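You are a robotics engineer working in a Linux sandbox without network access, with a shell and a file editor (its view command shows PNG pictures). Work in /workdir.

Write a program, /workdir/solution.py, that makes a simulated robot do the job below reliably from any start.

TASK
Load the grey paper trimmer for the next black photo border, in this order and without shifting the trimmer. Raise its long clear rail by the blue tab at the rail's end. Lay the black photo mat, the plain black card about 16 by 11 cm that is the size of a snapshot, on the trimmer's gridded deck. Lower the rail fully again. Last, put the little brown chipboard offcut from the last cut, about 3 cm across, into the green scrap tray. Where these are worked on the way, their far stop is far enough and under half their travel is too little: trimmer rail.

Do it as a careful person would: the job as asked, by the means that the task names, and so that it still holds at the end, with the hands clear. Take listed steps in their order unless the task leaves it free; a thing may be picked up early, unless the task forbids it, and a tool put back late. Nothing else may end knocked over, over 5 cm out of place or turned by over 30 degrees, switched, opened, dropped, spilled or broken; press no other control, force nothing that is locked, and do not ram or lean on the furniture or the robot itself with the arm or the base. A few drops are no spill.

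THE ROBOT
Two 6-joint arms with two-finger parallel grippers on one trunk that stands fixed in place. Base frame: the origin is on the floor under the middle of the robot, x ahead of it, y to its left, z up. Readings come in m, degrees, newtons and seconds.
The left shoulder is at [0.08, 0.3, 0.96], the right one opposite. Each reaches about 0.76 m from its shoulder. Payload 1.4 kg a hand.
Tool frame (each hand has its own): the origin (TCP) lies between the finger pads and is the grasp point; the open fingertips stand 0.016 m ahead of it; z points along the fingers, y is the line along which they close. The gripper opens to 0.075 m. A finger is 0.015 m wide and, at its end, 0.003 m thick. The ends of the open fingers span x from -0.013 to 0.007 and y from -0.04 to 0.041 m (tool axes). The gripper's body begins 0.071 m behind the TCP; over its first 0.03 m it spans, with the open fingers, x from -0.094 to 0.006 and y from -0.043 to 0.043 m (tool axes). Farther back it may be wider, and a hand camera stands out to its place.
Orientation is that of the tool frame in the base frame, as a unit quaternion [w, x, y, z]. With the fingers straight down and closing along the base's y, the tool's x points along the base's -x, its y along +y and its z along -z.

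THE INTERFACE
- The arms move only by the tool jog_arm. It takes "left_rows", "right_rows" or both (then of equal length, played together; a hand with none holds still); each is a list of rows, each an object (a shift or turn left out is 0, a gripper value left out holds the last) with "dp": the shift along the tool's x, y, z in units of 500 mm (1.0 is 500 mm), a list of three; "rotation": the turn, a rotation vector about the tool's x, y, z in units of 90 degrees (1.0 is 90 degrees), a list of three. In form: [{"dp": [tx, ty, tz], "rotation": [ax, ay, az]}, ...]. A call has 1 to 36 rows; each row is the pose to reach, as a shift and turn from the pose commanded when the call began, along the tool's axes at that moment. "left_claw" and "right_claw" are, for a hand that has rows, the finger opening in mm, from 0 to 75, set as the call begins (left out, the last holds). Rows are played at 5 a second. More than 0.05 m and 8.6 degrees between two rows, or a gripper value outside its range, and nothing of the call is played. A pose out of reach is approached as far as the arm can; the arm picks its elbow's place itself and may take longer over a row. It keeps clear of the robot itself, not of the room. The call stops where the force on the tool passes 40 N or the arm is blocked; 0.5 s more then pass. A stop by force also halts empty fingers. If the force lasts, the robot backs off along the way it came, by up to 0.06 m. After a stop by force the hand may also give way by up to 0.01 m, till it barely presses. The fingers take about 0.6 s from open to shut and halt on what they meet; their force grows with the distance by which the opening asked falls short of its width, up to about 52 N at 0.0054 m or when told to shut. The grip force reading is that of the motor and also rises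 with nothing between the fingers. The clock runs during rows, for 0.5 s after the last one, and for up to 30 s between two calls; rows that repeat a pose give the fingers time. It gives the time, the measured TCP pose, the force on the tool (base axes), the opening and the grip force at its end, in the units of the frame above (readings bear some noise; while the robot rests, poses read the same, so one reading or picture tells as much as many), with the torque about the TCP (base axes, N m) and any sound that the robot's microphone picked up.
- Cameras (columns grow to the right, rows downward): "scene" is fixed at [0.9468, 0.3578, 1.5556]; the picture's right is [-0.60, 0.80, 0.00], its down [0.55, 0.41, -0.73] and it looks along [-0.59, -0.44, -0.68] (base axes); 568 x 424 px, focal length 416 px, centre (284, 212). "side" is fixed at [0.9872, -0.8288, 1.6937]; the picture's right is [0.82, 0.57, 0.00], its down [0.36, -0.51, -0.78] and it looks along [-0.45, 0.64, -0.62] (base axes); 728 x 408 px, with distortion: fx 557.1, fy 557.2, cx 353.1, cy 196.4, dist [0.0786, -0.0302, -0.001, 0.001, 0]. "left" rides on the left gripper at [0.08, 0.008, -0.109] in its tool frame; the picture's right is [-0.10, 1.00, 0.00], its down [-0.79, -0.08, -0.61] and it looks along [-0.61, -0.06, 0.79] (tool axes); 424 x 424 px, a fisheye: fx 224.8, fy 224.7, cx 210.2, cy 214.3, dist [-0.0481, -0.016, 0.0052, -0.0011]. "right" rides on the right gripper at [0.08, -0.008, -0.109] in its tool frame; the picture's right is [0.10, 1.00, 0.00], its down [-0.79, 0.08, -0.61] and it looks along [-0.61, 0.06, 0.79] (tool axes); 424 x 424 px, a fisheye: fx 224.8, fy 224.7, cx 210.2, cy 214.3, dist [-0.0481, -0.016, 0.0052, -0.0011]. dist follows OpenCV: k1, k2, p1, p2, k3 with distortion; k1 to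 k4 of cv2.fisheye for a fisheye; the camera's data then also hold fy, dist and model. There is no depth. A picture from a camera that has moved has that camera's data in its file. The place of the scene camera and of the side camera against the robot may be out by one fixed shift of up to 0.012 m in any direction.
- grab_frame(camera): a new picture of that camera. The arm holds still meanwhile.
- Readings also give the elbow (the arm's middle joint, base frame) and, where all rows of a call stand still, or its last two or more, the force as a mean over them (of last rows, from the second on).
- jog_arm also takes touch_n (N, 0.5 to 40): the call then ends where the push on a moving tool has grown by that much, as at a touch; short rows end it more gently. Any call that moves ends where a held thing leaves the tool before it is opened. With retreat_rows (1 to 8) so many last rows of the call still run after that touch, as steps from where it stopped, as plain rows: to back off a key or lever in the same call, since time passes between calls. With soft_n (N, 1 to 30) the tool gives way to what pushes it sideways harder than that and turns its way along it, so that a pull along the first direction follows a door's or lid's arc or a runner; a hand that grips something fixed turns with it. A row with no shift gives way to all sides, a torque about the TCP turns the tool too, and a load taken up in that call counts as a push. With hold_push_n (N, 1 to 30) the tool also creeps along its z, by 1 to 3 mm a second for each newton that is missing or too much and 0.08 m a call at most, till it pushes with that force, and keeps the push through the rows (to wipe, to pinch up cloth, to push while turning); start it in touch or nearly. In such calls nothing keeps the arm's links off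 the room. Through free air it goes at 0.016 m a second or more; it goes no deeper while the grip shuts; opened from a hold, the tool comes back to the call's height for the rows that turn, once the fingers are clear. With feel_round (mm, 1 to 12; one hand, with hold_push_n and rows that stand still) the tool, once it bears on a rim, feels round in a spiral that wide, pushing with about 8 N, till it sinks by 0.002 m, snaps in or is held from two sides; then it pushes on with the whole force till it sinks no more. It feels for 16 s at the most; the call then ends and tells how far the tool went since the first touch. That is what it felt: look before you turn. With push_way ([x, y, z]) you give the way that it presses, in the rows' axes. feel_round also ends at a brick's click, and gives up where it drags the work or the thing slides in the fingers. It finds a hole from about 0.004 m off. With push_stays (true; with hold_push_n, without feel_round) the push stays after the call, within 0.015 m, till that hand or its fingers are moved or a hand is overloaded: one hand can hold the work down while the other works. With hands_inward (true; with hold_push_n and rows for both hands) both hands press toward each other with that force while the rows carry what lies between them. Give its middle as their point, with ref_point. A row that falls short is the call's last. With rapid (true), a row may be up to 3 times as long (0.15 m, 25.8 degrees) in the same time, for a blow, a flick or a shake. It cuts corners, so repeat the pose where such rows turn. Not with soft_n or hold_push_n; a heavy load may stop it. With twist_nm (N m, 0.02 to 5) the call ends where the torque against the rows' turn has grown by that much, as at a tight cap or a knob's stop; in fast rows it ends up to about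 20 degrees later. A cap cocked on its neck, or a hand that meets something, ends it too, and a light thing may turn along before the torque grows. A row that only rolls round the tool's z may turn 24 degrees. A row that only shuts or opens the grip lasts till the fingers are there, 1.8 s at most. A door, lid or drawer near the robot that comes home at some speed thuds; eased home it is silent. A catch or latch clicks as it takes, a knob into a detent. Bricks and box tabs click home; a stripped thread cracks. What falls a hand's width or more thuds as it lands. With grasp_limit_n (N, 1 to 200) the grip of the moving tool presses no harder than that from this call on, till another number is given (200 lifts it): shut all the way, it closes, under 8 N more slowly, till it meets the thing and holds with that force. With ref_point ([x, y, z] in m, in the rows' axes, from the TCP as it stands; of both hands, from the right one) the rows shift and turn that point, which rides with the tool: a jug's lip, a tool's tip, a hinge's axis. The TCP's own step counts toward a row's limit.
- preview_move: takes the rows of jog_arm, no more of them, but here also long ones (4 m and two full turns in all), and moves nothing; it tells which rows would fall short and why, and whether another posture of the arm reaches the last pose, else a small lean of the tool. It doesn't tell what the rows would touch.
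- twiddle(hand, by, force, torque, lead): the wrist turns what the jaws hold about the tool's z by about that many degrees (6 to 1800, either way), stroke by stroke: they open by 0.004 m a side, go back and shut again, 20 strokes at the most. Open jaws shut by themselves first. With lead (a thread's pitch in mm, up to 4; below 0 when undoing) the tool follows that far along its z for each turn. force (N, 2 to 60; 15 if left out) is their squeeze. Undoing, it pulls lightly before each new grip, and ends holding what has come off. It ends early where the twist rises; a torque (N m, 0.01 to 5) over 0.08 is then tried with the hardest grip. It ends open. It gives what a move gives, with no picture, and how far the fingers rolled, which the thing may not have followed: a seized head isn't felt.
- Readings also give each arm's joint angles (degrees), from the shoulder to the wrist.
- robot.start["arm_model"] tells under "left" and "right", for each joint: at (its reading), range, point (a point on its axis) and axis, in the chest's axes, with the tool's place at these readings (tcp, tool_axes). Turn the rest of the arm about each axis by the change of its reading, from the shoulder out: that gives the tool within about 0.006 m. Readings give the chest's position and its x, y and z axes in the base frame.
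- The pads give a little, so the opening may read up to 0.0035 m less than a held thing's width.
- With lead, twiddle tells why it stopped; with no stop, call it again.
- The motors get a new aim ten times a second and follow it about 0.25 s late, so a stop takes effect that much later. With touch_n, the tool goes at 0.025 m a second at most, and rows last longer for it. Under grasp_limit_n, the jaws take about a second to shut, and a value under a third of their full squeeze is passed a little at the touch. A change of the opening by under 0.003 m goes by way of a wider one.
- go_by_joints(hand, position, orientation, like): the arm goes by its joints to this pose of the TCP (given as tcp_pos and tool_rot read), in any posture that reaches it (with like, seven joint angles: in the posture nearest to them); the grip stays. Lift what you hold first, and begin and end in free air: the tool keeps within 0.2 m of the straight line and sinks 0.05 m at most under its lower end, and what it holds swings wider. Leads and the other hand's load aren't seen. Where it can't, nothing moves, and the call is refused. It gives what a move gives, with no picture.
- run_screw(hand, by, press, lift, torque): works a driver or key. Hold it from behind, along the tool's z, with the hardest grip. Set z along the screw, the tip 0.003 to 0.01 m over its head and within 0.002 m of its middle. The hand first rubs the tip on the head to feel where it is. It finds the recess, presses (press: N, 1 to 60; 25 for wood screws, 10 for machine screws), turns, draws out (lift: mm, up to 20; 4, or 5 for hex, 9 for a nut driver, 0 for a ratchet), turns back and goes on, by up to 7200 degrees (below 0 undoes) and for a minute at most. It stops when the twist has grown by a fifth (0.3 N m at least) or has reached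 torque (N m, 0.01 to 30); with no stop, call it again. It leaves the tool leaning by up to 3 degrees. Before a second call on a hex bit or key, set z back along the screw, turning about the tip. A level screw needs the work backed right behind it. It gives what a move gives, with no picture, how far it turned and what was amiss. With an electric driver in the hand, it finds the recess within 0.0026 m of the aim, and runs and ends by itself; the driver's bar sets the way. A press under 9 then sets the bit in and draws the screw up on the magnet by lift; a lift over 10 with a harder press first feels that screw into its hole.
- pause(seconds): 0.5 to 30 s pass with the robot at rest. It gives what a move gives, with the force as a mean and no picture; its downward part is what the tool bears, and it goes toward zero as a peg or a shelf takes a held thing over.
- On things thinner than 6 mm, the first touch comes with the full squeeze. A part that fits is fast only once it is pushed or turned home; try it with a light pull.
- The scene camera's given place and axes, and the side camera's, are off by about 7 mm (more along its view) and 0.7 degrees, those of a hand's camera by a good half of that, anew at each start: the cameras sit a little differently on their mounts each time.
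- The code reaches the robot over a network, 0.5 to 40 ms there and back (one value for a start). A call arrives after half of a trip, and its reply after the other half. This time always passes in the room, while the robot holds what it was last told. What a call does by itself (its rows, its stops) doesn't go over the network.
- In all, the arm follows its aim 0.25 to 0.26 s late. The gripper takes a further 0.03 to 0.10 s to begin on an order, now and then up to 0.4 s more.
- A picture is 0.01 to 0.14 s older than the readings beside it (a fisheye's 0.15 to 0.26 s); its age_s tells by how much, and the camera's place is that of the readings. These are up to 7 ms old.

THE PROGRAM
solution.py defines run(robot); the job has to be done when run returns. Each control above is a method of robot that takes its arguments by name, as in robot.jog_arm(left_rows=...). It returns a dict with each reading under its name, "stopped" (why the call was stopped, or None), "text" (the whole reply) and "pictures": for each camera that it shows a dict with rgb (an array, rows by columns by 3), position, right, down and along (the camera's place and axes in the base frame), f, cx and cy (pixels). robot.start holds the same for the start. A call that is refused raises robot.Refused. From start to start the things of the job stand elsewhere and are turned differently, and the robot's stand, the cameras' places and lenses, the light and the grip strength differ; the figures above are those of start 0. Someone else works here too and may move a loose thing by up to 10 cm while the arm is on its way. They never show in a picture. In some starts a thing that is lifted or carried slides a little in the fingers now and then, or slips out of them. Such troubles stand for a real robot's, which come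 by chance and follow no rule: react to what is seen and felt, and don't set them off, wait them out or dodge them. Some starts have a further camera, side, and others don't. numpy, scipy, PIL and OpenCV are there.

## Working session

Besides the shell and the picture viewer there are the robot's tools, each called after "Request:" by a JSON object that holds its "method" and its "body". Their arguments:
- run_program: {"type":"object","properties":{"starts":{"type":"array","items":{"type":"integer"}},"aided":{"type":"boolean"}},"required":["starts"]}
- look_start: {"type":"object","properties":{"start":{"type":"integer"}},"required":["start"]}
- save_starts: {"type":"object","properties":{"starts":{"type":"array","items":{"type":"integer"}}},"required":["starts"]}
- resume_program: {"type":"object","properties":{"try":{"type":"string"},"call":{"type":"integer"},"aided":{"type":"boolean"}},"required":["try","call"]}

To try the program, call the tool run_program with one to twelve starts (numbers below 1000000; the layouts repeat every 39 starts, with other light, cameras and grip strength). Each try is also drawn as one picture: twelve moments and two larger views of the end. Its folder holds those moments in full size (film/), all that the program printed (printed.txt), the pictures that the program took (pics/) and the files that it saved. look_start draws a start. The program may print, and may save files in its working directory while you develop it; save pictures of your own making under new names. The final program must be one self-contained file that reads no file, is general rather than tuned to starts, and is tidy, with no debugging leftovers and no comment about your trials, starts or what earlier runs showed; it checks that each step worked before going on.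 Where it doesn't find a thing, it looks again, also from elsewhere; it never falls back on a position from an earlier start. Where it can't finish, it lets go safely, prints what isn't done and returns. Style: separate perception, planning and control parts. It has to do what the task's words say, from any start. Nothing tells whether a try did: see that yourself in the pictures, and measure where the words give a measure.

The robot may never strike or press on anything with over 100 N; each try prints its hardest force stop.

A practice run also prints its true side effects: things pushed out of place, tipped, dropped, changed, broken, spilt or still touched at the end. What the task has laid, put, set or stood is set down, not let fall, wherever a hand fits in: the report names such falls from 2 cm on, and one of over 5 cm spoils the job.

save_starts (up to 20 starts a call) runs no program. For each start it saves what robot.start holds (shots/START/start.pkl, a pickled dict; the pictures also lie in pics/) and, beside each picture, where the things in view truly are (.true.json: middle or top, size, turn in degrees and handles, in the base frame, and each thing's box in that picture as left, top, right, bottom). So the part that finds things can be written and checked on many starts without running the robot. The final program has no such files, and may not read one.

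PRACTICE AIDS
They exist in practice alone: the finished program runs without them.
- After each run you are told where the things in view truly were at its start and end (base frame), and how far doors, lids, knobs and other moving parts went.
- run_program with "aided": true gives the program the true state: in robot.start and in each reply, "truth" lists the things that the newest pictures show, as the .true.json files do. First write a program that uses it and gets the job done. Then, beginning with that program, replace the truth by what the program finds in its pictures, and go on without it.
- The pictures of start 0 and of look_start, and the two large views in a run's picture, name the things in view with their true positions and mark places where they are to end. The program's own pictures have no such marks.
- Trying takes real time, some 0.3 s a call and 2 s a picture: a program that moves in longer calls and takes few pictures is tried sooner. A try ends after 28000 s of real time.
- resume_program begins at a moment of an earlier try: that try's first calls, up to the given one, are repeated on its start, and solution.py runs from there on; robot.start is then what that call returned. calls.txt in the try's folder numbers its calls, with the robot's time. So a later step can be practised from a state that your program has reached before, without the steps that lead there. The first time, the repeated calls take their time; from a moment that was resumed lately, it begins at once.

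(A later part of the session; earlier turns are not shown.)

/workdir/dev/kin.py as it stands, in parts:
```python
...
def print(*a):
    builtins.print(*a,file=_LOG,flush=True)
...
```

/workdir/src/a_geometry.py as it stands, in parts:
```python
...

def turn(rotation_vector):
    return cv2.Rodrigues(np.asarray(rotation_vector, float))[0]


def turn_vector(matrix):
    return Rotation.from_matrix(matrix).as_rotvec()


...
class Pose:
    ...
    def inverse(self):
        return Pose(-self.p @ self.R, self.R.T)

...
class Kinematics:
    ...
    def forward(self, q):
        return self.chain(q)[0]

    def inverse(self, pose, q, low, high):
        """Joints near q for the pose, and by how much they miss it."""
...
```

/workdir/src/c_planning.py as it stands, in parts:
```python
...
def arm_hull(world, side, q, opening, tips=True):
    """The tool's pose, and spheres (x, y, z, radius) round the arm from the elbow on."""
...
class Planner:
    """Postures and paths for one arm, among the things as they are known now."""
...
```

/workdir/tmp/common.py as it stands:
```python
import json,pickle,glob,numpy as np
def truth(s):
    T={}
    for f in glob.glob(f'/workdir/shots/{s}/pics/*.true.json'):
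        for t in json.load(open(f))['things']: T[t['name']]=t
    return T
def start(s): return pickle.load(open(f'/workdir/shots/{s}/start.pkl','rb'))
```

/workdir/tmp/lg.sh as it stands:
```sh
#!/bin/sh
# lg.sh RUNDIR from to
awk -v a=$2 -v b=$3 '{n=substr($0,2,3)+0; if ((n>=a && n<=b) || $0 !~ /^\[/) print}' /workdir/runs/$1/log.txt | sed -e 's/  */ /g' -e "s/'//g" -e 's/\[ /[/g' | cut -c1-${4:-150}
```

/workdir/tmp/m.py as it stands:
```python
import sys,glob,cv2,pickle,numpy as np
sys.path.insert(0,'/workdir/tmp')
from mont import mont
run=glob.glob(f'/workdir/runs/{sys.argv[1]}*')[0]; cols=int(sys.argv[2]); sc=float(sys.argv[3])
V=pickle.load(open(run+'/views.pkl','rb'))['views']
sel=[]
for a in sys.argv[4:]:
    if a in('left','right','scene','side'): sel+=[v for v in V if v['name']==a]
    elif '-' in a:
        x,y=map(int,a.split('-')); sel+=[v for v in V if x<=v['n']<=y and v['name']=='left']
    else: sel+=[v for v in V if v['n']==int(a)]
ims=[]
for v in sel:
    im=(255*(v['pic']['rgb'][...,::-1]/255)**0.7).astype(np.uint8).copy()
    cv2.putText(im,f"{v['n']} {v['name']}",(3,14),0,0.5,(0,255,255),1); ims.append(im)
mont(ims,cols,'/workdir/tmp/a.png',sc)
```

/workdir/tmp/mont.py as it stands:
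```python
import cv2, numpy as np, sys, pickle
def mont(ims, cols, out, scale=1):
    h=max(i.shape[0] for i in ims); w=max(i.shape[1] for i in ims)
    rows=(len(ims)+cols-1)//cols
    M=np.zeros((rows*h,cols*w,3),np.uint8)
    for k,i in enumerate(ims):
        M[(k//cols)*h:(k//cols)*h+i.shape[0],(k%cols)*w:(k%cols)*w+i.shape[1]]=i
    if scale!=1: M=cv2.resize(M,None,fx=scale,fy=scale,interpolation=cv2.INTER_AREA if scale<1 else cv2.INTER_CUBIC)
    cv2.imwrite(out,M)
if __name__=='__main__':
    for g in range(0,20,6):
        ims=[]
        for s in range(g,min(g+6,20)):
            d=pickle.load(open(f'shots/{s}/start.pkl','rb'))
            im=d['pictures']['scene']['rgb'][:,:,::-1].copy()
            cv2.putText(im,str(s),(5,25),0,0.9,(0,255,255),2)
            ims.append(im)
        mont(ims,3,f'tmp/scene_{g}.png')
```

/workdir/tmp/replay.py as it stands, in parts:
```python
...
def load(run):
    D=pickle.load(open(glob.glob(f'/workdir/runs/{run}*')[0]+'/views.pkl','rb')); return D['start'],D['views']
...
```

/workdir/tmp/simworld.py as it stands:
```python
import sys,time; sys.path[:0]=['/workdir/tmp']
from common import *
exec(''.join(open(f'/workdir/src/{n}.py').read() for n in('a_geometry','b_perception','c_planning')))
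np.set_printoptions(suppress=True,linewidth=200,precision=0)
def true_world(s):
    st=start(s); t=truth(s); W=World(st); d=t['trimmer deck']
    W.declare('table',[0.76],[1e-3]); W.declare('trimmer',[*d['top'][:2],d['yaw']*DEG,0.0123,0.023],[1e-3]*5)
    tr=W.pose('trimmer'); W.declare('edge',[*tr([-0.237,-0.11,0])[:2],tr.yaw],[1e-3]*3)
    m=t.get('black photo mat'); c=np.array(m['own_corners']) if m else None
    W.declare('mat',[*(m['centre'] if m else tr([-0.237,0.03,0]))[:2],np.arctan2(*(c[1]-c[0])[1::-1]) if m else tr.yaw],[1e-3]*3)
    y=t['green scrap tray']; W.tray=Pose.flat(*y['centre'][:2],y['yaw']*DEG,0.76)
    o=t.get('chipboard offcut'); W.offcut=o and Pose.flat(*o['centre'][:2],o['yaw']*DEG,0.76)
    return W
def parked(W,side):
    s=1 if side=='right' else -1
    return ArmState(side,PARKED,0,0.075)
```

```bash
cd /workdir && tmp/lg.sh 013_start15 48 112 120 | grep -v "absorb\|look_at\|find_mat\|None"; python tmp/m.py 013_start6 5 0.7 119 121 123 125 153
```

```text
[49 113] plan_carry => ((G33, G12, G14, G25), (G25, G25, G25, G25)) 2.1s
[49 113] plan_pinch => ([0.5 0.8 1.9 1.4 2.1 0.9], (G32, G32, G32), (G32, G32, G32, G32, G32), P[-431.6 -441.9] 0) 4.3s
[49 113] plan_slide_to_edge => (0.001, [-0.9 0.2 2.3 0.7 1.6 0. ], (G88, G88), P[-209.8 -91.5] -180) 5.1s
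[50 121] slide_mat>travel l tip [-236.1 28.4 46.4] miss [0.6 -1.2 -1.6] F [-0.9, 1.0, 1.1] w 75.1 0.1 
[52 127] slide_mat>grip l tip [-236.1 27.9 46.2] miss [0.5 -1.6 -1.8] F [0.0, 0.2, 0.8] w 0.0 7.9 
[53 130] slide_mat>trace l tip [-237.4 28.5 0.3] miss [-1.1 -1.1 0.2] F [-0.1, -0.8, 4.0] w 0.0 8.3 
[54 131] slide_mat>trace l tip [-237.5 28.8 0.2] miss [-0.9 -0.9 0.1] F [0.8, -0.2, 5.5] w 0.0 7.5 
[55 136] slide_mat>trace l tip [-209.9 -84.5 0.1] miss [0. 6.3 0.2] F [1.5, 3.7, 4.6] w 0.0 7.4 
[56 138] slide_mat>trace l tip [-208.9 -91.8 46.8] miss [0.9 -0.5 -1. ] F [-0.6, 0.8, -1.9] w 0.0 7.4 
[59 143] TRUE black photo mat {centre: [0.207, 0.346, 0.762], top_z: 0.764, yaw: -4, cz: [-1, -1, 0, 0]}
[59 143] plan_carry => ((G33, G12, G14, G25), (G25, G25, G25, G25)) 2.9s
[59 143] plan_pinch => ([0.5 0.8 1.9 1.4 2.2 0.9], (G32, G32, G32), (G32, G32, G32, G32, G32), P[-431.6 -440.7] -0) 4.9s
[60 151] carry_mat>grip l tip [-203.4 -104.4 102.6] miss [-0.8 0. -0.8] F [-0.5, 0.6, -0.1] w 47.7 0.0 
[61 154] carry_mat>travel l tip [-197.2 -142.8 61.4] miss [0.5 -0.8 -0.7] F [-0.8, 1.9, 2.3] w 47.7 0.1 
[63 156] carry_mat>trace l tip [-196.6 -141.8 13.3] miss [0.7 0.4 -1.5] F [-1.5, -0.2, 1.4] w 47.7 0.1 
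[65 159] carry_mat>approach>trace l tip [-202.6 -127.8 7.4] miss [3. -1.1 2.8] F [1.5, -3.2, 0.5] w 47.4 0.1 
[65 159] SETBACK a move is out of reach
[67 163] back_off>go l tip [-186.9 -155.8 59.5] miss [-0.4 0.2 -0.6] F [0.1, 0.7, -1.0] w 47.7 0.0 
[70 169] TRUE trimmer rail {now: 99.2}
[70 169] TRUE trimmer deck {top: [0.416, 0.431, 0.771], yaw: 0.0}
[70 169] plan_carry => ((G22, G12, G14, G25), (G25, G25, G25, G25)) 3.1s
[70 169] plan_pinch => ([0.7 0.8 2. 1.5 2. -2. ], (G22, G22, G22), (G22, G22, G22, G22), P[-423.7 -440.3] 180) 6.0s
[71 178] carry_mat>grip l tip [-202.9 -97.5 103.5] miss [-0.1 -0.8 0. ] F [2.8, -0.2, 0.4] w 42.5 0.1 
[72 185] carry_mat>travel l tip [-162.2 -139.2 65.8] miss [2.3 8.5 6.6] F [-0.8, 1.9, 2.3] w 42.5 0.1 
[73 187] carry_mat>travel l tip [-165.1 -147.2 59.5] miss [-0.5 -0.1 0.2] F [-0.5, 1.5, 1.7] w 42.5 0.0 
[75 189] carry_mat>trace l tip [-164.6 -147.4 12.4] miss [-0.3 -0.4 0.9] F [-1.9, 1.0, 1.8] w 42.5 0.0 
[77 191] carry_mat>approach>trace l tip [-173.9 -127.1 1.7] miss [-1.3 0.4 -0.9] F [-0.6, -1.7, 0.3] w 42.5 0.0 
[78 193] carry_mat>approach>trace l tip [-176. -114.6 -2.5] miss [0.3 -0.1 -0. ] F [-0.6, -1.3, 2.2] w 42.5 0.0 
[79 196] carry_mat>grip l tip [-176.1 -113.7 -3.9] miss [0.2 0.8 -1.5] F [-0.7, -0.1, 2.6] w 12.6 1.1 
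[80 198] carry_mat>trace l tip [-175.9 -111.6 5.1] miss [0.3 1.5 1.7] F [0.7, -0.8, -1.4] w 8.5 0.1 
[81 200] carry_mat>trace l tip [-178.2 -109.9 9.7] miss [-1.7 2.3 0.4] F [1.8, -1.0, -1.8] w 5.2 0.4 
[82 201] carry_mat>trace l tip [-177.3 -109.5 21. ] miss [-0.9 0.2 -0.4] F [0.7, -1.6, -2.6] w 1.5 33.0 
[84 203] TRUE black photo mat {centre: [0.206, 0.348, 0.773], top_z: 0.793, yaw: -3, cz: [23, 33, 0, 0]}
[84 203] plan_carry => ((G22, G12, G14, G25), (G25, G25, G25, G25)) 2.9s
[85 212] carry_mat>trace l tip [21.5 -21.8 37.2] miss [-1.3 0.8 0.4] F [-2.6, 1.3, 1.5] w 1.5 32.1 
[86 214] carry_mat>trace l tip [23.2 -22.7 28. ] miss [0.2 -0. 0.3] F [-3.6, 1.0, 2.8] w 17.8 0.1 
[88 218] carry_mat>trace l tip [35.1 -52.7 74.3] miss [-1.7 0.9 -0.8] F [2.7, -1.7, -1.4] w 17.8 0.0 
[92 229] TRUE trimmer rail {now: 99.9}
[92 229] TRUE black photo mat {centre: [0.321, 0.454, 0.773], top_z: 0.776, yaw: 66, cz: [10, 13, 14, 7]}
[94 232] plan_slide_on_deck => (0.000, [-0.6 0.4 2. 0.8 1.6 0.9], (G90, G90), P[0. 20.] 90) 0.7s
[95 237] slide_mat>travel l tip [-95.5 26. 61.9] miss [0.5 1.4 0.9] F [-1.6, -1.9, 0.4] w 74.7 0.0 
[97 244] slide_mat>grip l tip [-95.3 26. 61.4] miss [0.7 1.8 0.5] F [-2.6, -1.1, 0.5] w 0.0 0.1 
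[98 246] slide_mat>trace l tip [-97.3 24.4 12.5] miss [-1.4 0.3 -0.4] F [-0.9, -1.2, 1.7] w 0.0 0.1 
[99 248] slide_mat>trace l tip [-97.1 24.6 11.9] miss [-1.4 0.6 -1.1] F [-0.4, -1.3, 4.2] w 0.0 0.1 
[100 251] slide_mat>trace l tip [-3. 19.1 13.1] miss [-2.7 -1. 0.3] F [-1.3, 0.3, 1.7] w 0.0 0.1 
[101 253] slide_mat>trace l tip [-2.6 19.5 58.8] miss [-2.4 -0.7 -1.8] F [0.1, 0.7, -2.1] w 0.0 0.1 
[104 260] TRUE trimmer rail {now: 100.0}
[104 260] TRUE black photo mat {centre: [0.414, 0.449, 0.774], top_z: 0.776, yaw: 89, cz: [10, 14, 14, 10]}
[107 270] locate_rail>travel l tip [-35.3 219.3 386.4] miss [-1.1 -0.8 4.7] F [0.3, -3.5, -1.9] w 74.4 0.0 
[110 270] measure_rail => 1.752 0.2s
[111 272] turn_rail>travel l tip [-15.9 227.6 381.1] miss [-0.3 -0.5 -0.1] F [-2.1, -2.2, -1.0] w 74.4 0.0 
[112 273] turn_rail>grip l tip [-15.7 228.5 381.1] miss [-0. 0.3 -0.1] F [-2.2, -4.5, -1.8] w 56.6 0.0 
```

View /workdir/tmp/a.png

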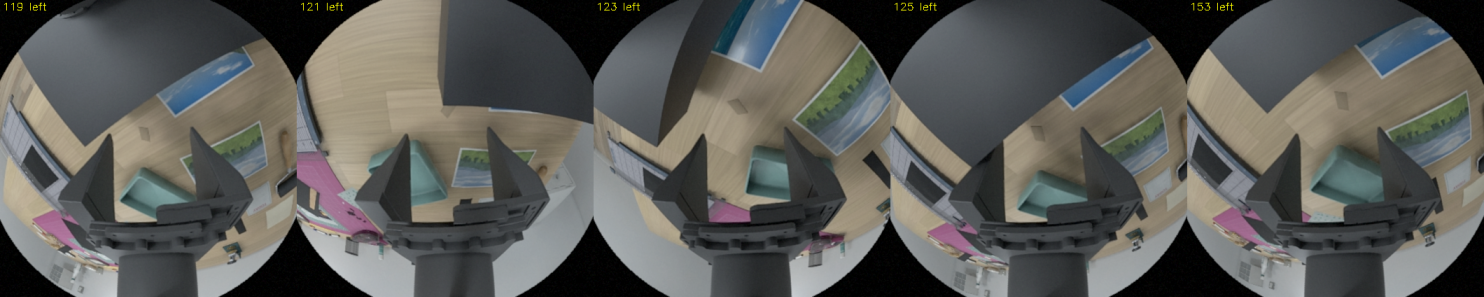

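View /workdir/runs/013_start15/film.png

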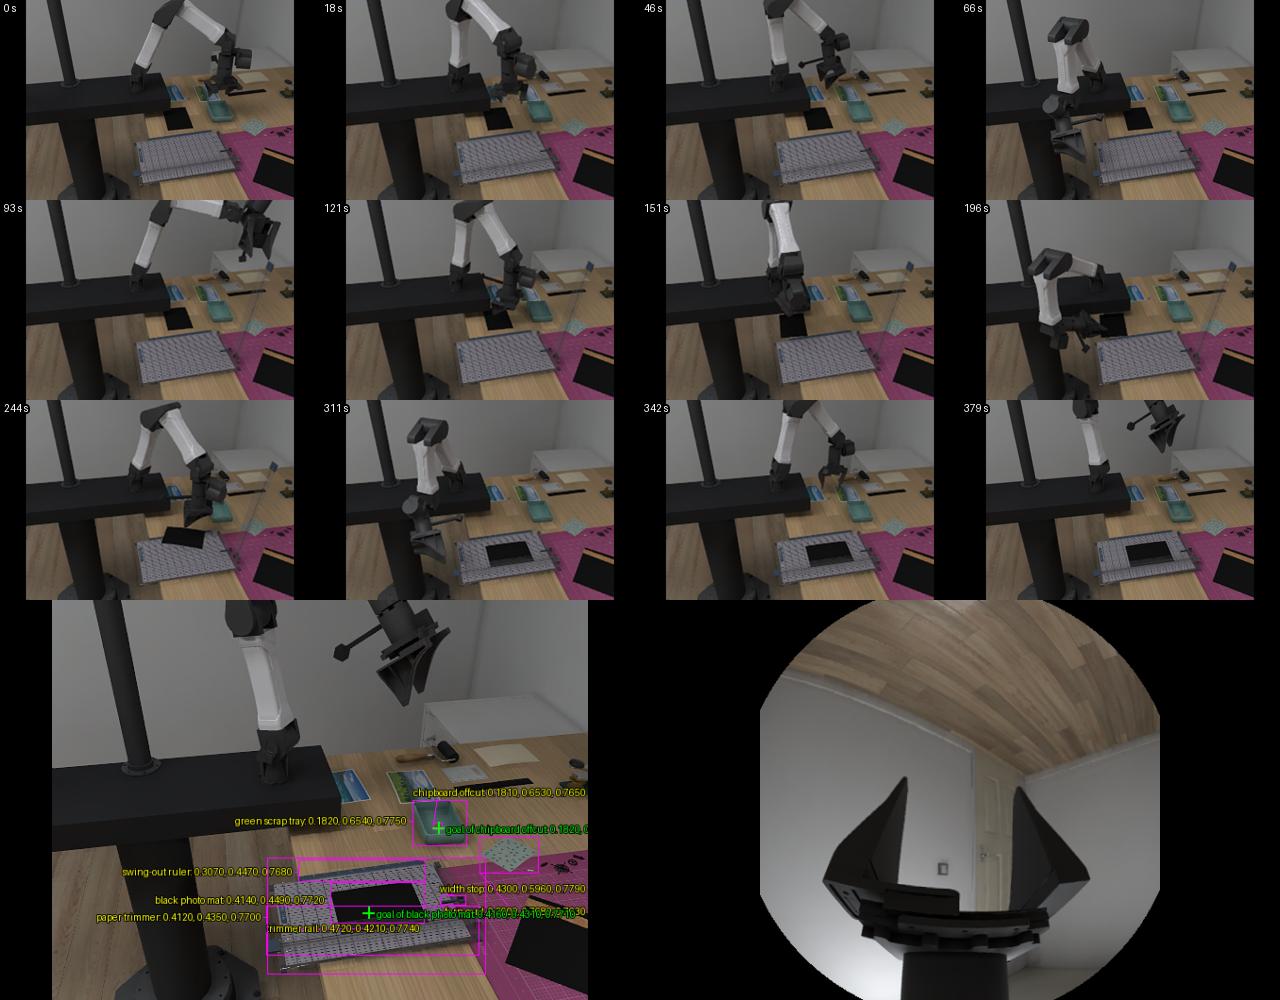

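```bash
cd /workdir && cat > solution.py <<'E'
def run(robot):
    for c in ("left", "scene"): robot.grab_frame(camera=c)
E
sed -n 85,89p runs/013_start15/calls.txt
```

```text
85 212.4 s jog_arm
86 213.8 s jog_arm
87 215.3 s pause
88 218.4 s jog_arm
89 226.2 s jog_arm
```

Request:
{"method": "resume_program", "body": {"try": "013_start15", "call": 88}}

```text
start 15: the program ran to its end; ended at 218 s after 2 calls; force stops 0; side effects: beach snapshot mat is still touched; picture: runs/014_start15/film.png
truly, at the start (base frame, m): trimmer rail middle [0.472, 0.42, 0.774], turned to -0.0 degrees (shut 0.0, open 100.0); black photo mat middle [0.18, 0.46, 0.762], its own corners [[0.098, 0.408, 0.76], [0.258, 0.402, 0.76], [0.262, 0.512, 0.76], [0.102, 0.518, 0.76]], 100% lying open; trimmer deck top [0.417, 0.43, 0.771], turned 0.0 degrees; chipboard offcut middle [0.034, 0.555, 0.761], turned -35.0 degrees; green scrap tray middle [0.182, 0.654, 0.775], turned 174.0 degrees; fern card middle [0.3, 0.768, 0.763], its own corners [[0.293, 0.705, 0.76], [0.359, 0.743, 0.763], [0.308, 0.831, 0.762], [0.242, 0.793, 0.76]], 100% lying open; hills snapshot middle [0.0, 0.655, 0.762], its own corners [[-0.078, 0.608, 0.76], [0.073, 0.6, 0.76], [0.078, 0.702, 0.76], [-0.073, 0.71, 0.76]], 100% lying open; swing-out ruler middle [0.307, 0.445, 0.768], turned to 0.0 degrees (shut 0.0, open 90.0); width stop middle [0.43, 0.595, 0.779], slid to 0.0 (shut 0.0, open 0.09); black feather die-cut middle [0.35, 0.822, 0.763], turned 20.0 degrees; beach snapshot middle [-0.03, 0.48, 0.762], its own corners [[-0.102, 0.424, 0.76], [0.049, 0.434, 0.76], [0.042, 0.536, 0.76], [-0.109, 0.526, 0.761]], 100% lying open; narrow black mat middle [0.035, 0.86, 0.761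], its own corners [[0.024, 0.755, 0.76], [0.053, 0.756, 0.76], [0.046, 0.965, 0.76], [0.017, 0.964, 0.76]], 100% lying open; black compass die-cut middle [0.367, 0.852, 0.763], turned -3.0 degrees; black wheel die-cut middle [0.354, 0.885, 0.763], turned 0.0 degrees; paper trimmer middle [0.412, 0.434, 0.77], turned 0.0 degrees; black arrow die-cut middle [0.341, 0.906, 0.763], turned 50.0 degrees
truly, at the end (base frame, m): trimmer rail middle [0.473, 0.633, 0.97], turned to 99.3 degrees (shut 0.0, open 100.0); black photo mat middle [0.421, 0.404, 0.809], its own corners [[0.333, 0.366, 0.825], [0.491, 0.346, 0.845], [0.509, 0.438, 0.787], [0.351, 0.46, 0.772]], 94% lying open; trimmer deck top [0.416, 0.431, 0.771], turned 0.0 degrees; chipboard offcut middle [0.034, 0.555, 0.761], turned -35.0 degrees; green scrap tray middle [0.182, 0.654, 0.775], turned 174.0 degrees; paper trimmer middle [0.412, 0.435, 0.77], turned 0.0 degrees; swing-out ruler middle [0.307, 0.447, 0.768], turned to 0.0 degrees (shut 0.0, open 90.0); width stop middle [0.431, 0.596, 0.779], slid to 0.0 (shut 0.0, open 0.09); fern card middle [0.3, 0.768, 0.763], its own corners [[0.293, 0.705, 0.76], [0.359, 0.743, 0.763], [0.308, 0.831, 0.762], [0.242, 0.793, 0.76]], 100% lying open
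truly, parts that move: trimmer rail turns from 0 (shut) to 100 (open) degrees: -0 at the start, -0 to 99.3 on the way, 99.3 at the end; swing-out ruler turns from 0 (shut) to 90 (open) degrees: 0 at the start, 0 to 0 on the way, 0 at the end; width stop slides from 0 (shut) to 90 (open) mm: 0 at the start, 0 to 0 on the way, 0 at the end
```

```bash
cd /workdir && tmp/lg.sh 013_start6 100 152 200 | grep " tip " | sed -e 's/ w .*STOP/ STOP/' -e 's/ w [0-9. ]*$//' -e 's/\] .*>/] /' | cut -c1-170; python - <<'E'
import pickle,numpy as np
np.set_printoptions(suppress=True,precision=0,linewidth=200)
V=pickle.load(open('runs/013_start6/views.pkl','rb'))['views']
for v in V:
    if v['n'] in (115,119,121,123,125,129,133,135,137,139,153): print(v['n'],np.degrees(v['arm'][1]))
E
```

```text
[101 247] trace l tip [29.4 202.6 382.8] miss [-0.1 0.8 -0.8] F [-3.9, -3.0, -2.2]
[102 250] trace l tip [59.2 200.2 382.7] miss [-0.9 -0.4 -1.7] F [-3.7, -3.3, -2.0]
[103 252] grip l tip [59.7 200.6 383. ] miss [-0.4 0. -1.3] F [-1.7, -1.5, -1.5]
[104 261] trace l tip [65.7 -180.4 56.4] miss [-1.1 3.5 40.1] F [-3.0, 2.5, 1.7]
[105 262] trace l tip [68.2 -184. 15.8] miss [1.1 0.1 -0.6] F [-0.9, 1.5, 3.4]
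[106 266] trace l tip [66.4 -213.6 66. ] miss [-0.8 1.6 -2.2] F [2.9, -1.4, -2.8]
[107 271] travel l tip [-81.1 -52.3 106.3] miss [-2.2 0.2 -1.9] F [1.6, -0.5, -0.7]
[108 273] grip l tip [-81.8 -51.7 106.5] miss [-2.9 0.2 -1.7] F [2.7, -0.7, 0.6]
[110 279] travel l tip [47.5 -214.7 67.6] miss [0.4 0.4 -0.7] F [0.7, 0.7, 2.2]
[114 288] travel l tip [-280.4 203.6 101.2] miss [0.6 1.9 -0.3] F [-0.1, -0.5, 1.1]
[118 291] travel l tip [-364.6 82.9 83.9] miss [2.6 6.4 -0.5] F [2.3, 2.2, -0.7]
[120 297] travel l tip [-314.2 103.3 56.6] miss [2.8 5.5 -0.5] F [-0.1, 1.7, 0.7]
[122 302] travel l tip [-329.7 120. 57.3] miss [2.2 8.7 0.9] F [-1.0, -1.3, 0.2]
[124 306] travel l tip [-345.8 86.1 50.2] miss [7.1 15.9 2.2] F [0.8, 4.6, -0.3]
[127 312] go l tip [-339.2 103.1 122.2] miss [6.9 15. 2.2] F [1.6, 0.3, -1.7]
[128 314] travel l tip [-260.3 205.3 104.3] miss [19.5 7.6 4.1] F [-2.9, -3.8, -0.6]
[132 318] travel l tip [-361.3 92.1 84.9] miss [5.9 16.7 0.8] F [1.3, 1.7, -1.3]
[134 323] travel l tip [-308.3 109.3 60.6] miss [9.3 11.4 3.5] F [-0.6, 1.6, 1.3]
[136 328] travel l tip [-320.8 125.1 58.8] miss [10.4 14.2 2.6] F [-0.4, -3.6, 0.5]
[138 334] travel l tip [-336.5 84.3 51.6] miss [6.4 14.6 3.6] F [0.3, 1.5, 0.3]
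[141 340] go l tip [-331.9 102. 124.4] miss [5.5 15.5 2.9] F [0.9, -0.7, -2.1]
[142 342] travel l tip [-262.3 207.1 104. ] miss [17.5 7.6 3.8] F [-2.4, -3.4, -0.2]
[146 346] travel l tip [-360.7 90.9 84.1] miss [4.9 17.5 2. ] F [2.0, 2.7, -1.0]
[148 352] travel l tip [-307.8 109.3 60.8] miss [9.8 11.1 3.8] F [-0.2, 0.3, 1.0]
[150 356] travel l tip [-319.8 125.5 59.3] miss [11.4 14.1 3.1] F [0.3, -2.8, -0.2]
[152 362] travel l tip [-311. 113.7 51.6] miss [10.3 10.9 3.7] F [0.8, 2.6, -1.2]
115 [-66.  17. 108.  50.  90.   2.]
119 [-76.   4. 131.  54.  84. -17.]
121 [-64.   3. 137.  39.  97.  36.]
123 [-69.  10. 130.  45.  81. -35.]
125 [-67.   4. 139.  40.  88. -12.]
129 [-64.  19. 104.  52.  87.  -3.]
133 [-76.   7. 128.  56.  83. -24.]
135 [-65.   5. 134.  40.  93.  29.]
137 [-69.  12. 126.  48.  78. -42.]
139 [-65.   4. 138.  41.  88. -10.]
153 [-64.   9. 132.  39.  87.  -4.]
```

```bash
cd /workdir/tmp && cat > t5.py <<'E'
from simworld import *
import json
W=true_world(6); P=Planner(W,'left',parked(W,'right')); K=W.kinematics['left']
def gaps(q):
    tool,hull=arm_hull(W,'left',q,0.075); b=np.abs((hull[:,:3]-P.centres)@P.axes)-P.halves
    return (np.linalg.norm(b.clip(0),axis=-1)+b.max(-1).clip(None,0)-hull[:,3])[:2]
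rng=np.random.default_rng(1); jobs=[]
for base in ([-66,22,100,55,90,0],[0,22,100,55,90,0],[40,50,90,70,110,60],[40,50,90,70,110,-80],[50,50,80,0,100,-70]):
    b=np.radians(base); p0=K.forward(b); x,y,z,w=Rotation.from_matrix(p0.R).as_quat().tolist(); rays=[]
    while len(rays)<30:
        d=rng.normal(size=6)*[.4,.4,.5,.5,.5,.8]
        for t in np.arange(0.02,2,0.02):
            q=b+t*d
            if (q<P.low).any() or (q>P.high).any() or K.forward(q).p[2]<0.75: break
            if gaps(q).min()<-0.01:
                qs=[b+t*d*s for s in np.linspace(0,1,37)[1:]**0.6]
                st=[p0.inverse()@K.forward(q) for q in qs]
                rays.append(([q.round(4).tolist() for q in qs],[{"dp":(s.p/0.5).round(5).tolist(),"rotation":(turn_vector(s.R)/(np.pi/2)).round(5).tolist()} for s in st])); break
    jobs.append((dict(hand='left',position=p0.p.tolist(),orientation=[w,x,y,z],like=np.insert(base,2,0).tolist()),rays))
open('/workdir/solution.py','w').write("JOBS="+repr(jobs)+'''
import json
def run(robot):
    out=[robot.start["text"]]
    for go,rays in JOBS:
        try: robot.go_by_joints(**go)
        except robot.Refused as e: print(e); continue
        for qs,rows in rays:
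            try: out.append((qs,robot.preview_move(left_rows=rows)["text"]))
            except robot.Refused as e: out.append((qs,"REF "+str(e)))
    json.dump(out,open("probe.json","w"))
''')
E
python t5.py
```

```text
(no output)
```

Request:
{"method": "resume_program", "body": {"try": "013_start6", "call": 124}}

```text
start 6: the program ran to its end; ended at 319 s after 155 calls; force stops 0; side effects: none; picture: runs/015_start6/film.png
truly, at the start (base frame, m): trimmer rail middle [0.522, 0.37, 0.774], turned to -0.0 degrees (shut 0.0, open 100.0); black photo mat middle [0.23, 0.41, 0.762], its own corners [[0.148, 0.358, 0.76], [0.308, 0.352, 0.76], [0.312, 0.462, 0.76], [0.152, 0.468, 0.76]], 100% lying open; trimmer deck top [0.467, 0.38, 0.771], turned 0.0 degrees; chipboard offcut middle [0.146, 0.483, 0.761], turned 60.0 degrees; green scrap tray middle [0.202, 0.605, 0.775], turned -68.0 degrees; swing-out ruler middle [0.357, 0.395, 0.768], turned to 0.0 degrees (shut 0.0, open 90.0); paper trimmer middle [0.462, 0.384, 0.77], turned 0.0 degrees; width stop middle [0.48, 0.545, 0.779], slid to 0.0 (shut 0.0, open 0.09); beach snapshot middle [0.02, 0.43, 0.762], its own corners [[-0.052, 0.374, 0.76], [0.099, 0.384, 0.76], [0.092, 0.486, 0.76], [-0.059, 0.476, 0.761]], 100% lying open; fern card middle [0.35, 0.718, 0.763], its own corners [[0.343, 0.655, 0.76], [0.409, 0.693, 0.763], [0.358, 0.781, 0.762], [0.292, 0.743, 0.76]], 100% lying open
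truly, at the end (base frame, m): trimmer rail middle [0.523, 0.37, 0.774], turned to 0.1 degrees (shut 0.0, open 100.0); black photo mat middle [0.462, 0.401, 0.772], its own corners [[0.381, 0.348, 0.771], [0.541, 0.344, 0.771], [0.544, 0.453, 0.773], [0.384, 0.458, 0.773]], 100% lying open; trimmer deck top [0.468, 0.38, 0.771], turned 0.0 degrees; chipboard offcut middle [0.146, 0.483, 0.761], turned 60.0 degrees; green scrap tray middle [0.202, 0.605, 0.775], turned -68.0 degrees
truly, parts that move: trimmer rail turns from 0 (shut) to 100 (open) degrees: -0 at the start, -0 to 99.7 on the way, 0.1 at the end; swing-out ruler turns from 0 (shut) to 90 (open) degrees: 0 at the start, 0 to 0 on the way, 0 at the end; width stop slides from 0 (shut) to 90 (open) mm: 0 at the start, 0 to 0 on the way, 0 at the end; rubber roller turns from 0 (shut) to 360 (open) degrees: -0.1 at the start, -0.1 to -0.1 on the way, -0.1 at the end
```

```bash
cd /workdir && python - <<'E'
import json,glob
o=json.load(open(glob.glob('runs/015*')[0]+'/probe.json')); print(o[0][:700]); print(len(o))
for x in o[1::25]: print('-',x[1][:330])
E
```

```text
t: 306.3
left_tcp_pos: [0.1252, 0.4658, 0.8272]
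left_tool_rot: [-0.009, -0.467, 0.884, -0.029]
left_force: [1.3, 4.3, -1.6]
left_ft_torque: [-0.06, -0.02, -0.03]
left_grip_width: 0.0746
left_grip_force: 0.1
left_joint angles: [-67.4, 3.7, 0.0, 139.0, 40.3, 88.1, -11.8]
left_elbow: [0.074, 0.3341, 1.2232]
left hand out of reach, approached as far as the arm can: row 6 (row 6: the arm would meet the robot's body; short by 0.006 m and 4.0 degrees)
right_tcp_pos: [0.2511, -0.528, 1.1194]
right_tool_rot: [0.273, 0.402, 0.864, -0.127]
right_force: [0.1, 1.0, 0.9]
right_ft_torque: [-0.01, -0.01, 0.01]
right_grip_width: 0.075
right_grip_force: 0.1
right_joint angles: [-50.1, -9.9, 0.0, 84.9, 69.9, 8
151
- left hand would fall short: row 35, 36 (row 35: the arm would meet the robot's body; short by 0.004 m and 2.0 degrees; no clear posture reaches the last pose from here; it does with the tool turned by [-15.0, 20.0, -16.0] degrees about the base axes)
- left hand would fall short: row 26, 27, 28, 29, 30, 31, 32, 33, 34, 35, 36 (row 26: the arm would meet the robot's body; short by 0.005 m and 1.0 degrees; no clear posture reaches the last pose from here; it does with the tool turned by [-13.0, 18.0, -20.0] degrees about the base axes)
- left hand would fall short: row 34, 35, 36 (row 34: the arm would meet the robot's body; short by 0.005 m and 2.0 degrees; no clear posture reaches the last pose from here)
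- every row is in reach
- left hand would fall short: row 35, 36 (row 35: the arm would meet the robot's body; short by 0.007 m and 2.0 degrees; no clear posture reaches the last pose from here; it does with the tool turned by [8.0, 3.0, -12.0] degrees about the base axes)
- left hand would fall short: row 36 (row 36: the arm would meet the robot's body; short by 0.004 m and 1.0 degrees; no clear posture reaches the last pose from here; it does with the tool turned by [-3.0, 2.0, -15.0] degrees about the base axes)
```

```bash
cd /workdir && ls && wc -l src/*.py && cat build.sh && cat src/a_geometry.py
```

```text
build.sh
dev
pics
runs
shots
solution.py
src
start0
tmp
  200 src/a_geometry.py
  605 src/b_perception.py
  390 src/c_planning.py
  104 src/d_control.py
  351 src/e_job.py
 1650 total
#!/bin/sh
# usage: build.sh [final] | build.sh [extra files placed before the harness]
cd /workdir
if [ "$1" = final ]; then cat src/[a-e]_*.py > solution.py; else cat src/[a-e]_*.py "$@" dev/harness.py > solution.py; fi
python -m py_compile solution.py && rm -rf __pycache__ && wc -l solution.py
"""Load the paper trimmer: raise its rail, lay the photo mat on the deck, lower the
rail, and put the chipboard offcut into the scrap tray.

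The left arm does the work and the right one is parked out of its way.

Geometry    poses, the shapes of the robot and of the things, the arm's kinematics
Perception  finds the things, and fits them and the arm's own errors to the pictures
Planning    chooses postures and paths that are in reach and keep clear
Control     moves the soft arm accurately
Job         the steps of the task, each with its check
"""
import copy
import itertools
from collections import namedtuple

import cv2
import numpy as np
from scipy.optimize import least_squares
from scipy.spatial.transform import Rotation

# ======================================================================================
# Geometry (metres and radians)
# ======================================================================================

DEG = np.pi / 180
UP = np.array([0.0, 0.0, 1.0])
SIDES = ("left", "right")

# The robot. FINGERTIP lies midway between the fingers' ends, in the tool frame.
FINGERTIP = np.array([0.002, 0.0008, 0.0165])
WIDE_OPEN = 0.075
PARKED = np.radians([-50, -10, 85, 70, 90, 0])
BEAM_LOW, BEAM_HIGH = np.array([-0.08, -0.44, 0.79]), np.array([0.162, 0.44, 0.865])

# The trimmer's frame: origin on the middle of the deck, y along the rail to its hinge.
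DECK_X, DECK_Y, DECK_HEIGHT = (-0.101, 0.101), (-0.1664, 0.1585), 0.0123
BASE_X, BASE_Y = (-0.116, 0.107), (-0.177, 0.186)
LABEL_X, LABEL_Y = (-0.0653, 0.0057), (-0.1625, -0.1522)
INCH_LINES_Y = -0.147 + 0.0254 * np.arange(12)
TAB_X, TAB_Y, TAB_Z = (0.0473, 0.0757), (-0.1946, -0.1712), (0.002, 0.0077)
RAIL_X = (0.025, 0.095)
HINGE = np.array([0.0, 0.179, 0.0056])
RAIL_TRAVEL = 100 * DEG

# The loose things.
MAT_SIZE, MAT_BOW = np.array([0.16, 0.11]), 0.003
TRAY_SIZE, TRAY_HEIGHT, TRAY_FLOOR = np.array([0.13, 0.09]), 0.03, 0.003
OFFCUT_OUTLINE = np.array([[-13.0, -7.1], [9.7, -6.2], [13.0, 7.1], [-9.7, 6.2]]) / 1000
OFFCUT_GRIPS = ((92 * DEG, 0.0135), (-14 * DEG, 0.022))
OFFCUT_SIZE, OFFCUT_THICKNESS = np.array([0.023, 0.0135]), 0.0015


class Setback(Exception):
    """A move or a search did not succeed."""


def unit(vector):
    vector = np.asarray(vector, float)
    return vector / np.linalg.norm(vector, axis=-1, keepdims=True).clip(1e-12)


def cross(a, b):
    first, second = [1, 2, 0], [2, 0, 1]
    return a[..., first] * b[..., second] - a[..., second] * b[..., first]


def turn(rotation_vector):
    return cv2.Rodrigues(np.asarray(rotation_vector, float))[0]


def turn_vector(matrix):
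    return Rotation.from_matrix(matrix).as_rotvec()


def heading(angle):
    return np.array([np.cos(angle), np.sin(angle), 0.0])


def tool_axes(pointing, closing):
    """The tool's orientation with z along `pointing` and y as near `closing` as can be."""
    z = unit(pointing)
    y = unit(closing - z * (closing @ z))
    return np.column_stack([cross(y, z), y, z])


def rectangle(xs, ys, z=0.0):
    return np.array([[xs[0], ys[0], z], [xs[1], ys[0], z], [xs[1], ys[1], z], [xs[0], ys[1], z]])


def centred_rectangle(size, z=0.0):
    return rectangle(*spans(size), z)


def outside(points, xs, ys):
    """How far points lie outside a rectangle, seen from above; below zero inside it."""
    x, y = np.moveaxis(points, -1, 0)[:2]
    return np.max([xs[0] - x, x - xs[1], ys[0] - y, y - ys[1]], axis=0)


def spans(size):
    return np.outer(size, [-0.5, 0.5])


def wrapped(angle, period=2 * np.pi):
    return (angle + period / 2) % period - period / 2


class Pose:
    """A rigid frame. Called on points of that frame, it gives them in its parent frame."""

    def __init__(self, p, R=np.eye(3)):
        self.p, self.R = np.array(p, float), np.array(R, float)

    def __call__(self, points):
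        return np.asarray(points, float) @ self.R.T + self.p

    def __matmul__(self, other):
        return Pose(self(other.p), self.R @ other.R)

    def local(self, points):
        return (np.asarray(points, float) - self.p) @ self.R

    def inverse(self):
        return Pose(-self.p @ self.R, self.R.T)

    def shifted(self, shift):
        return Pose(self.p + shift, self.R)

    def nudged(self, twist):
        return Pose(self.p + twist[:3], turn(twist[3:]) @ self.R)

    def twist_to(self, other):
        return np.r_[other.p - self.p, turn_vector(other.R @ self.R.T)]

    @property
    def yaw(self):
        return np.arctan2(self.R[1, 0], self.R[0, 0])

    @staticmethod
    def flat(x, y, yaw, z=0.0):
        return Pose([x, y, z], turn(yaw * UP))


def read_pose(reading, side):
    w, x, y, z = reading[side + "_tool_rot"]
    return Pose(reading[side + "_tcp_pos"], Rotation.from_quat([x, y, z, w]).as_matrix())


def rail_pose(trimmer, angle):
    """The frame that rides with the rail; with the rail shut it is the trimmer's own."""
    swing = turn([-angle, 0, 0])
    return trimmer @ Pose(HINGE - swing @ HINGE, swing)


class Kinematics:
    """One arm as its readings have it."""

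    MOVING = [0, 1, 3, 4, 5, 6]
    CARRIED_MASSES = np.triu(np.ones((6, 5)), -1) * [1.2, 0.9, 0.45, 0.4, 0.5]

    def __init__(self, start, side):
        model, chest = start["arm_model"][side], np.array(start["chest position"])
        self.home = np.radians(model["at"])[self.MOVING]
        self.low, self.high = np.radians(model["range"])[self.MOVING].T
        self.points = np.array(model["point"])[self.MOVING] + chest
        self.axes = unit(np.array(model["axis"])[self.MOVING])
        self.tool = Pose(np.array(model["tcp"]) + chest, read_pose(start, side).R)

    def chain(self, q):
        """The tool's pose, a point on each joint's axis, and the Jacobian at the TCP."""
        link, points, axes = Pose(np.zeros(3)), np.empty((6, 3)), np.empty((6, 3))
        for i, (point, axis) in enumerate(zip(self.points, self.axes)):
            points[i], axes[i] = link(point), link.R @ axis
            R = turn(axis * (q[i] - self.home[i]))
            link = link @ Pose(point - R @ point, R)
        tool = link @ self.tool
        return tool, points, np.vstack([cross(axes, tool.p - points).T, axes.T])

    def weight_torques(self, tool, points, jacobian):
        centres = np.array([(points[1] + points[2]) / 2, (points[2] + points[3]) / 2,
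                            points[4], points[5], tool([-0.043, 0, -0.1])])
        levers = self.CARRIED_MASSES @ centres - self.CARRIED_MASSES.sum(1)[:, None] * points
        return 9.8 * (levers[:, 0] * jacobian[4] - levers[:, 1] * jacobian[3])

    def forward(self, q):
        return self.chain(q)[0]

    def inverse(self, pose, q, low, high):
        """Joints near q for the pose, and by how much they miss it."""
        weights = np.array([1, 1, 1, 0.2, 0.2, 0.2])
        for _ in range(40):
            tool, _, jacobian = self.chain(q)
            miss, J = weights * tool.twist_to(pose), weights[:, None] * jacobian
            if np.linalg.norm(miss) < 2e-5:
                break
            step = J.T @ np.linalg.solve(J @ J.T + 5e-5 * np.eye(6), miss)
            q = np.clip(q + step * min(1, 0.4 / np.abs(step).max()), low, high)
        return q, np.linalg.norm(miss)
```

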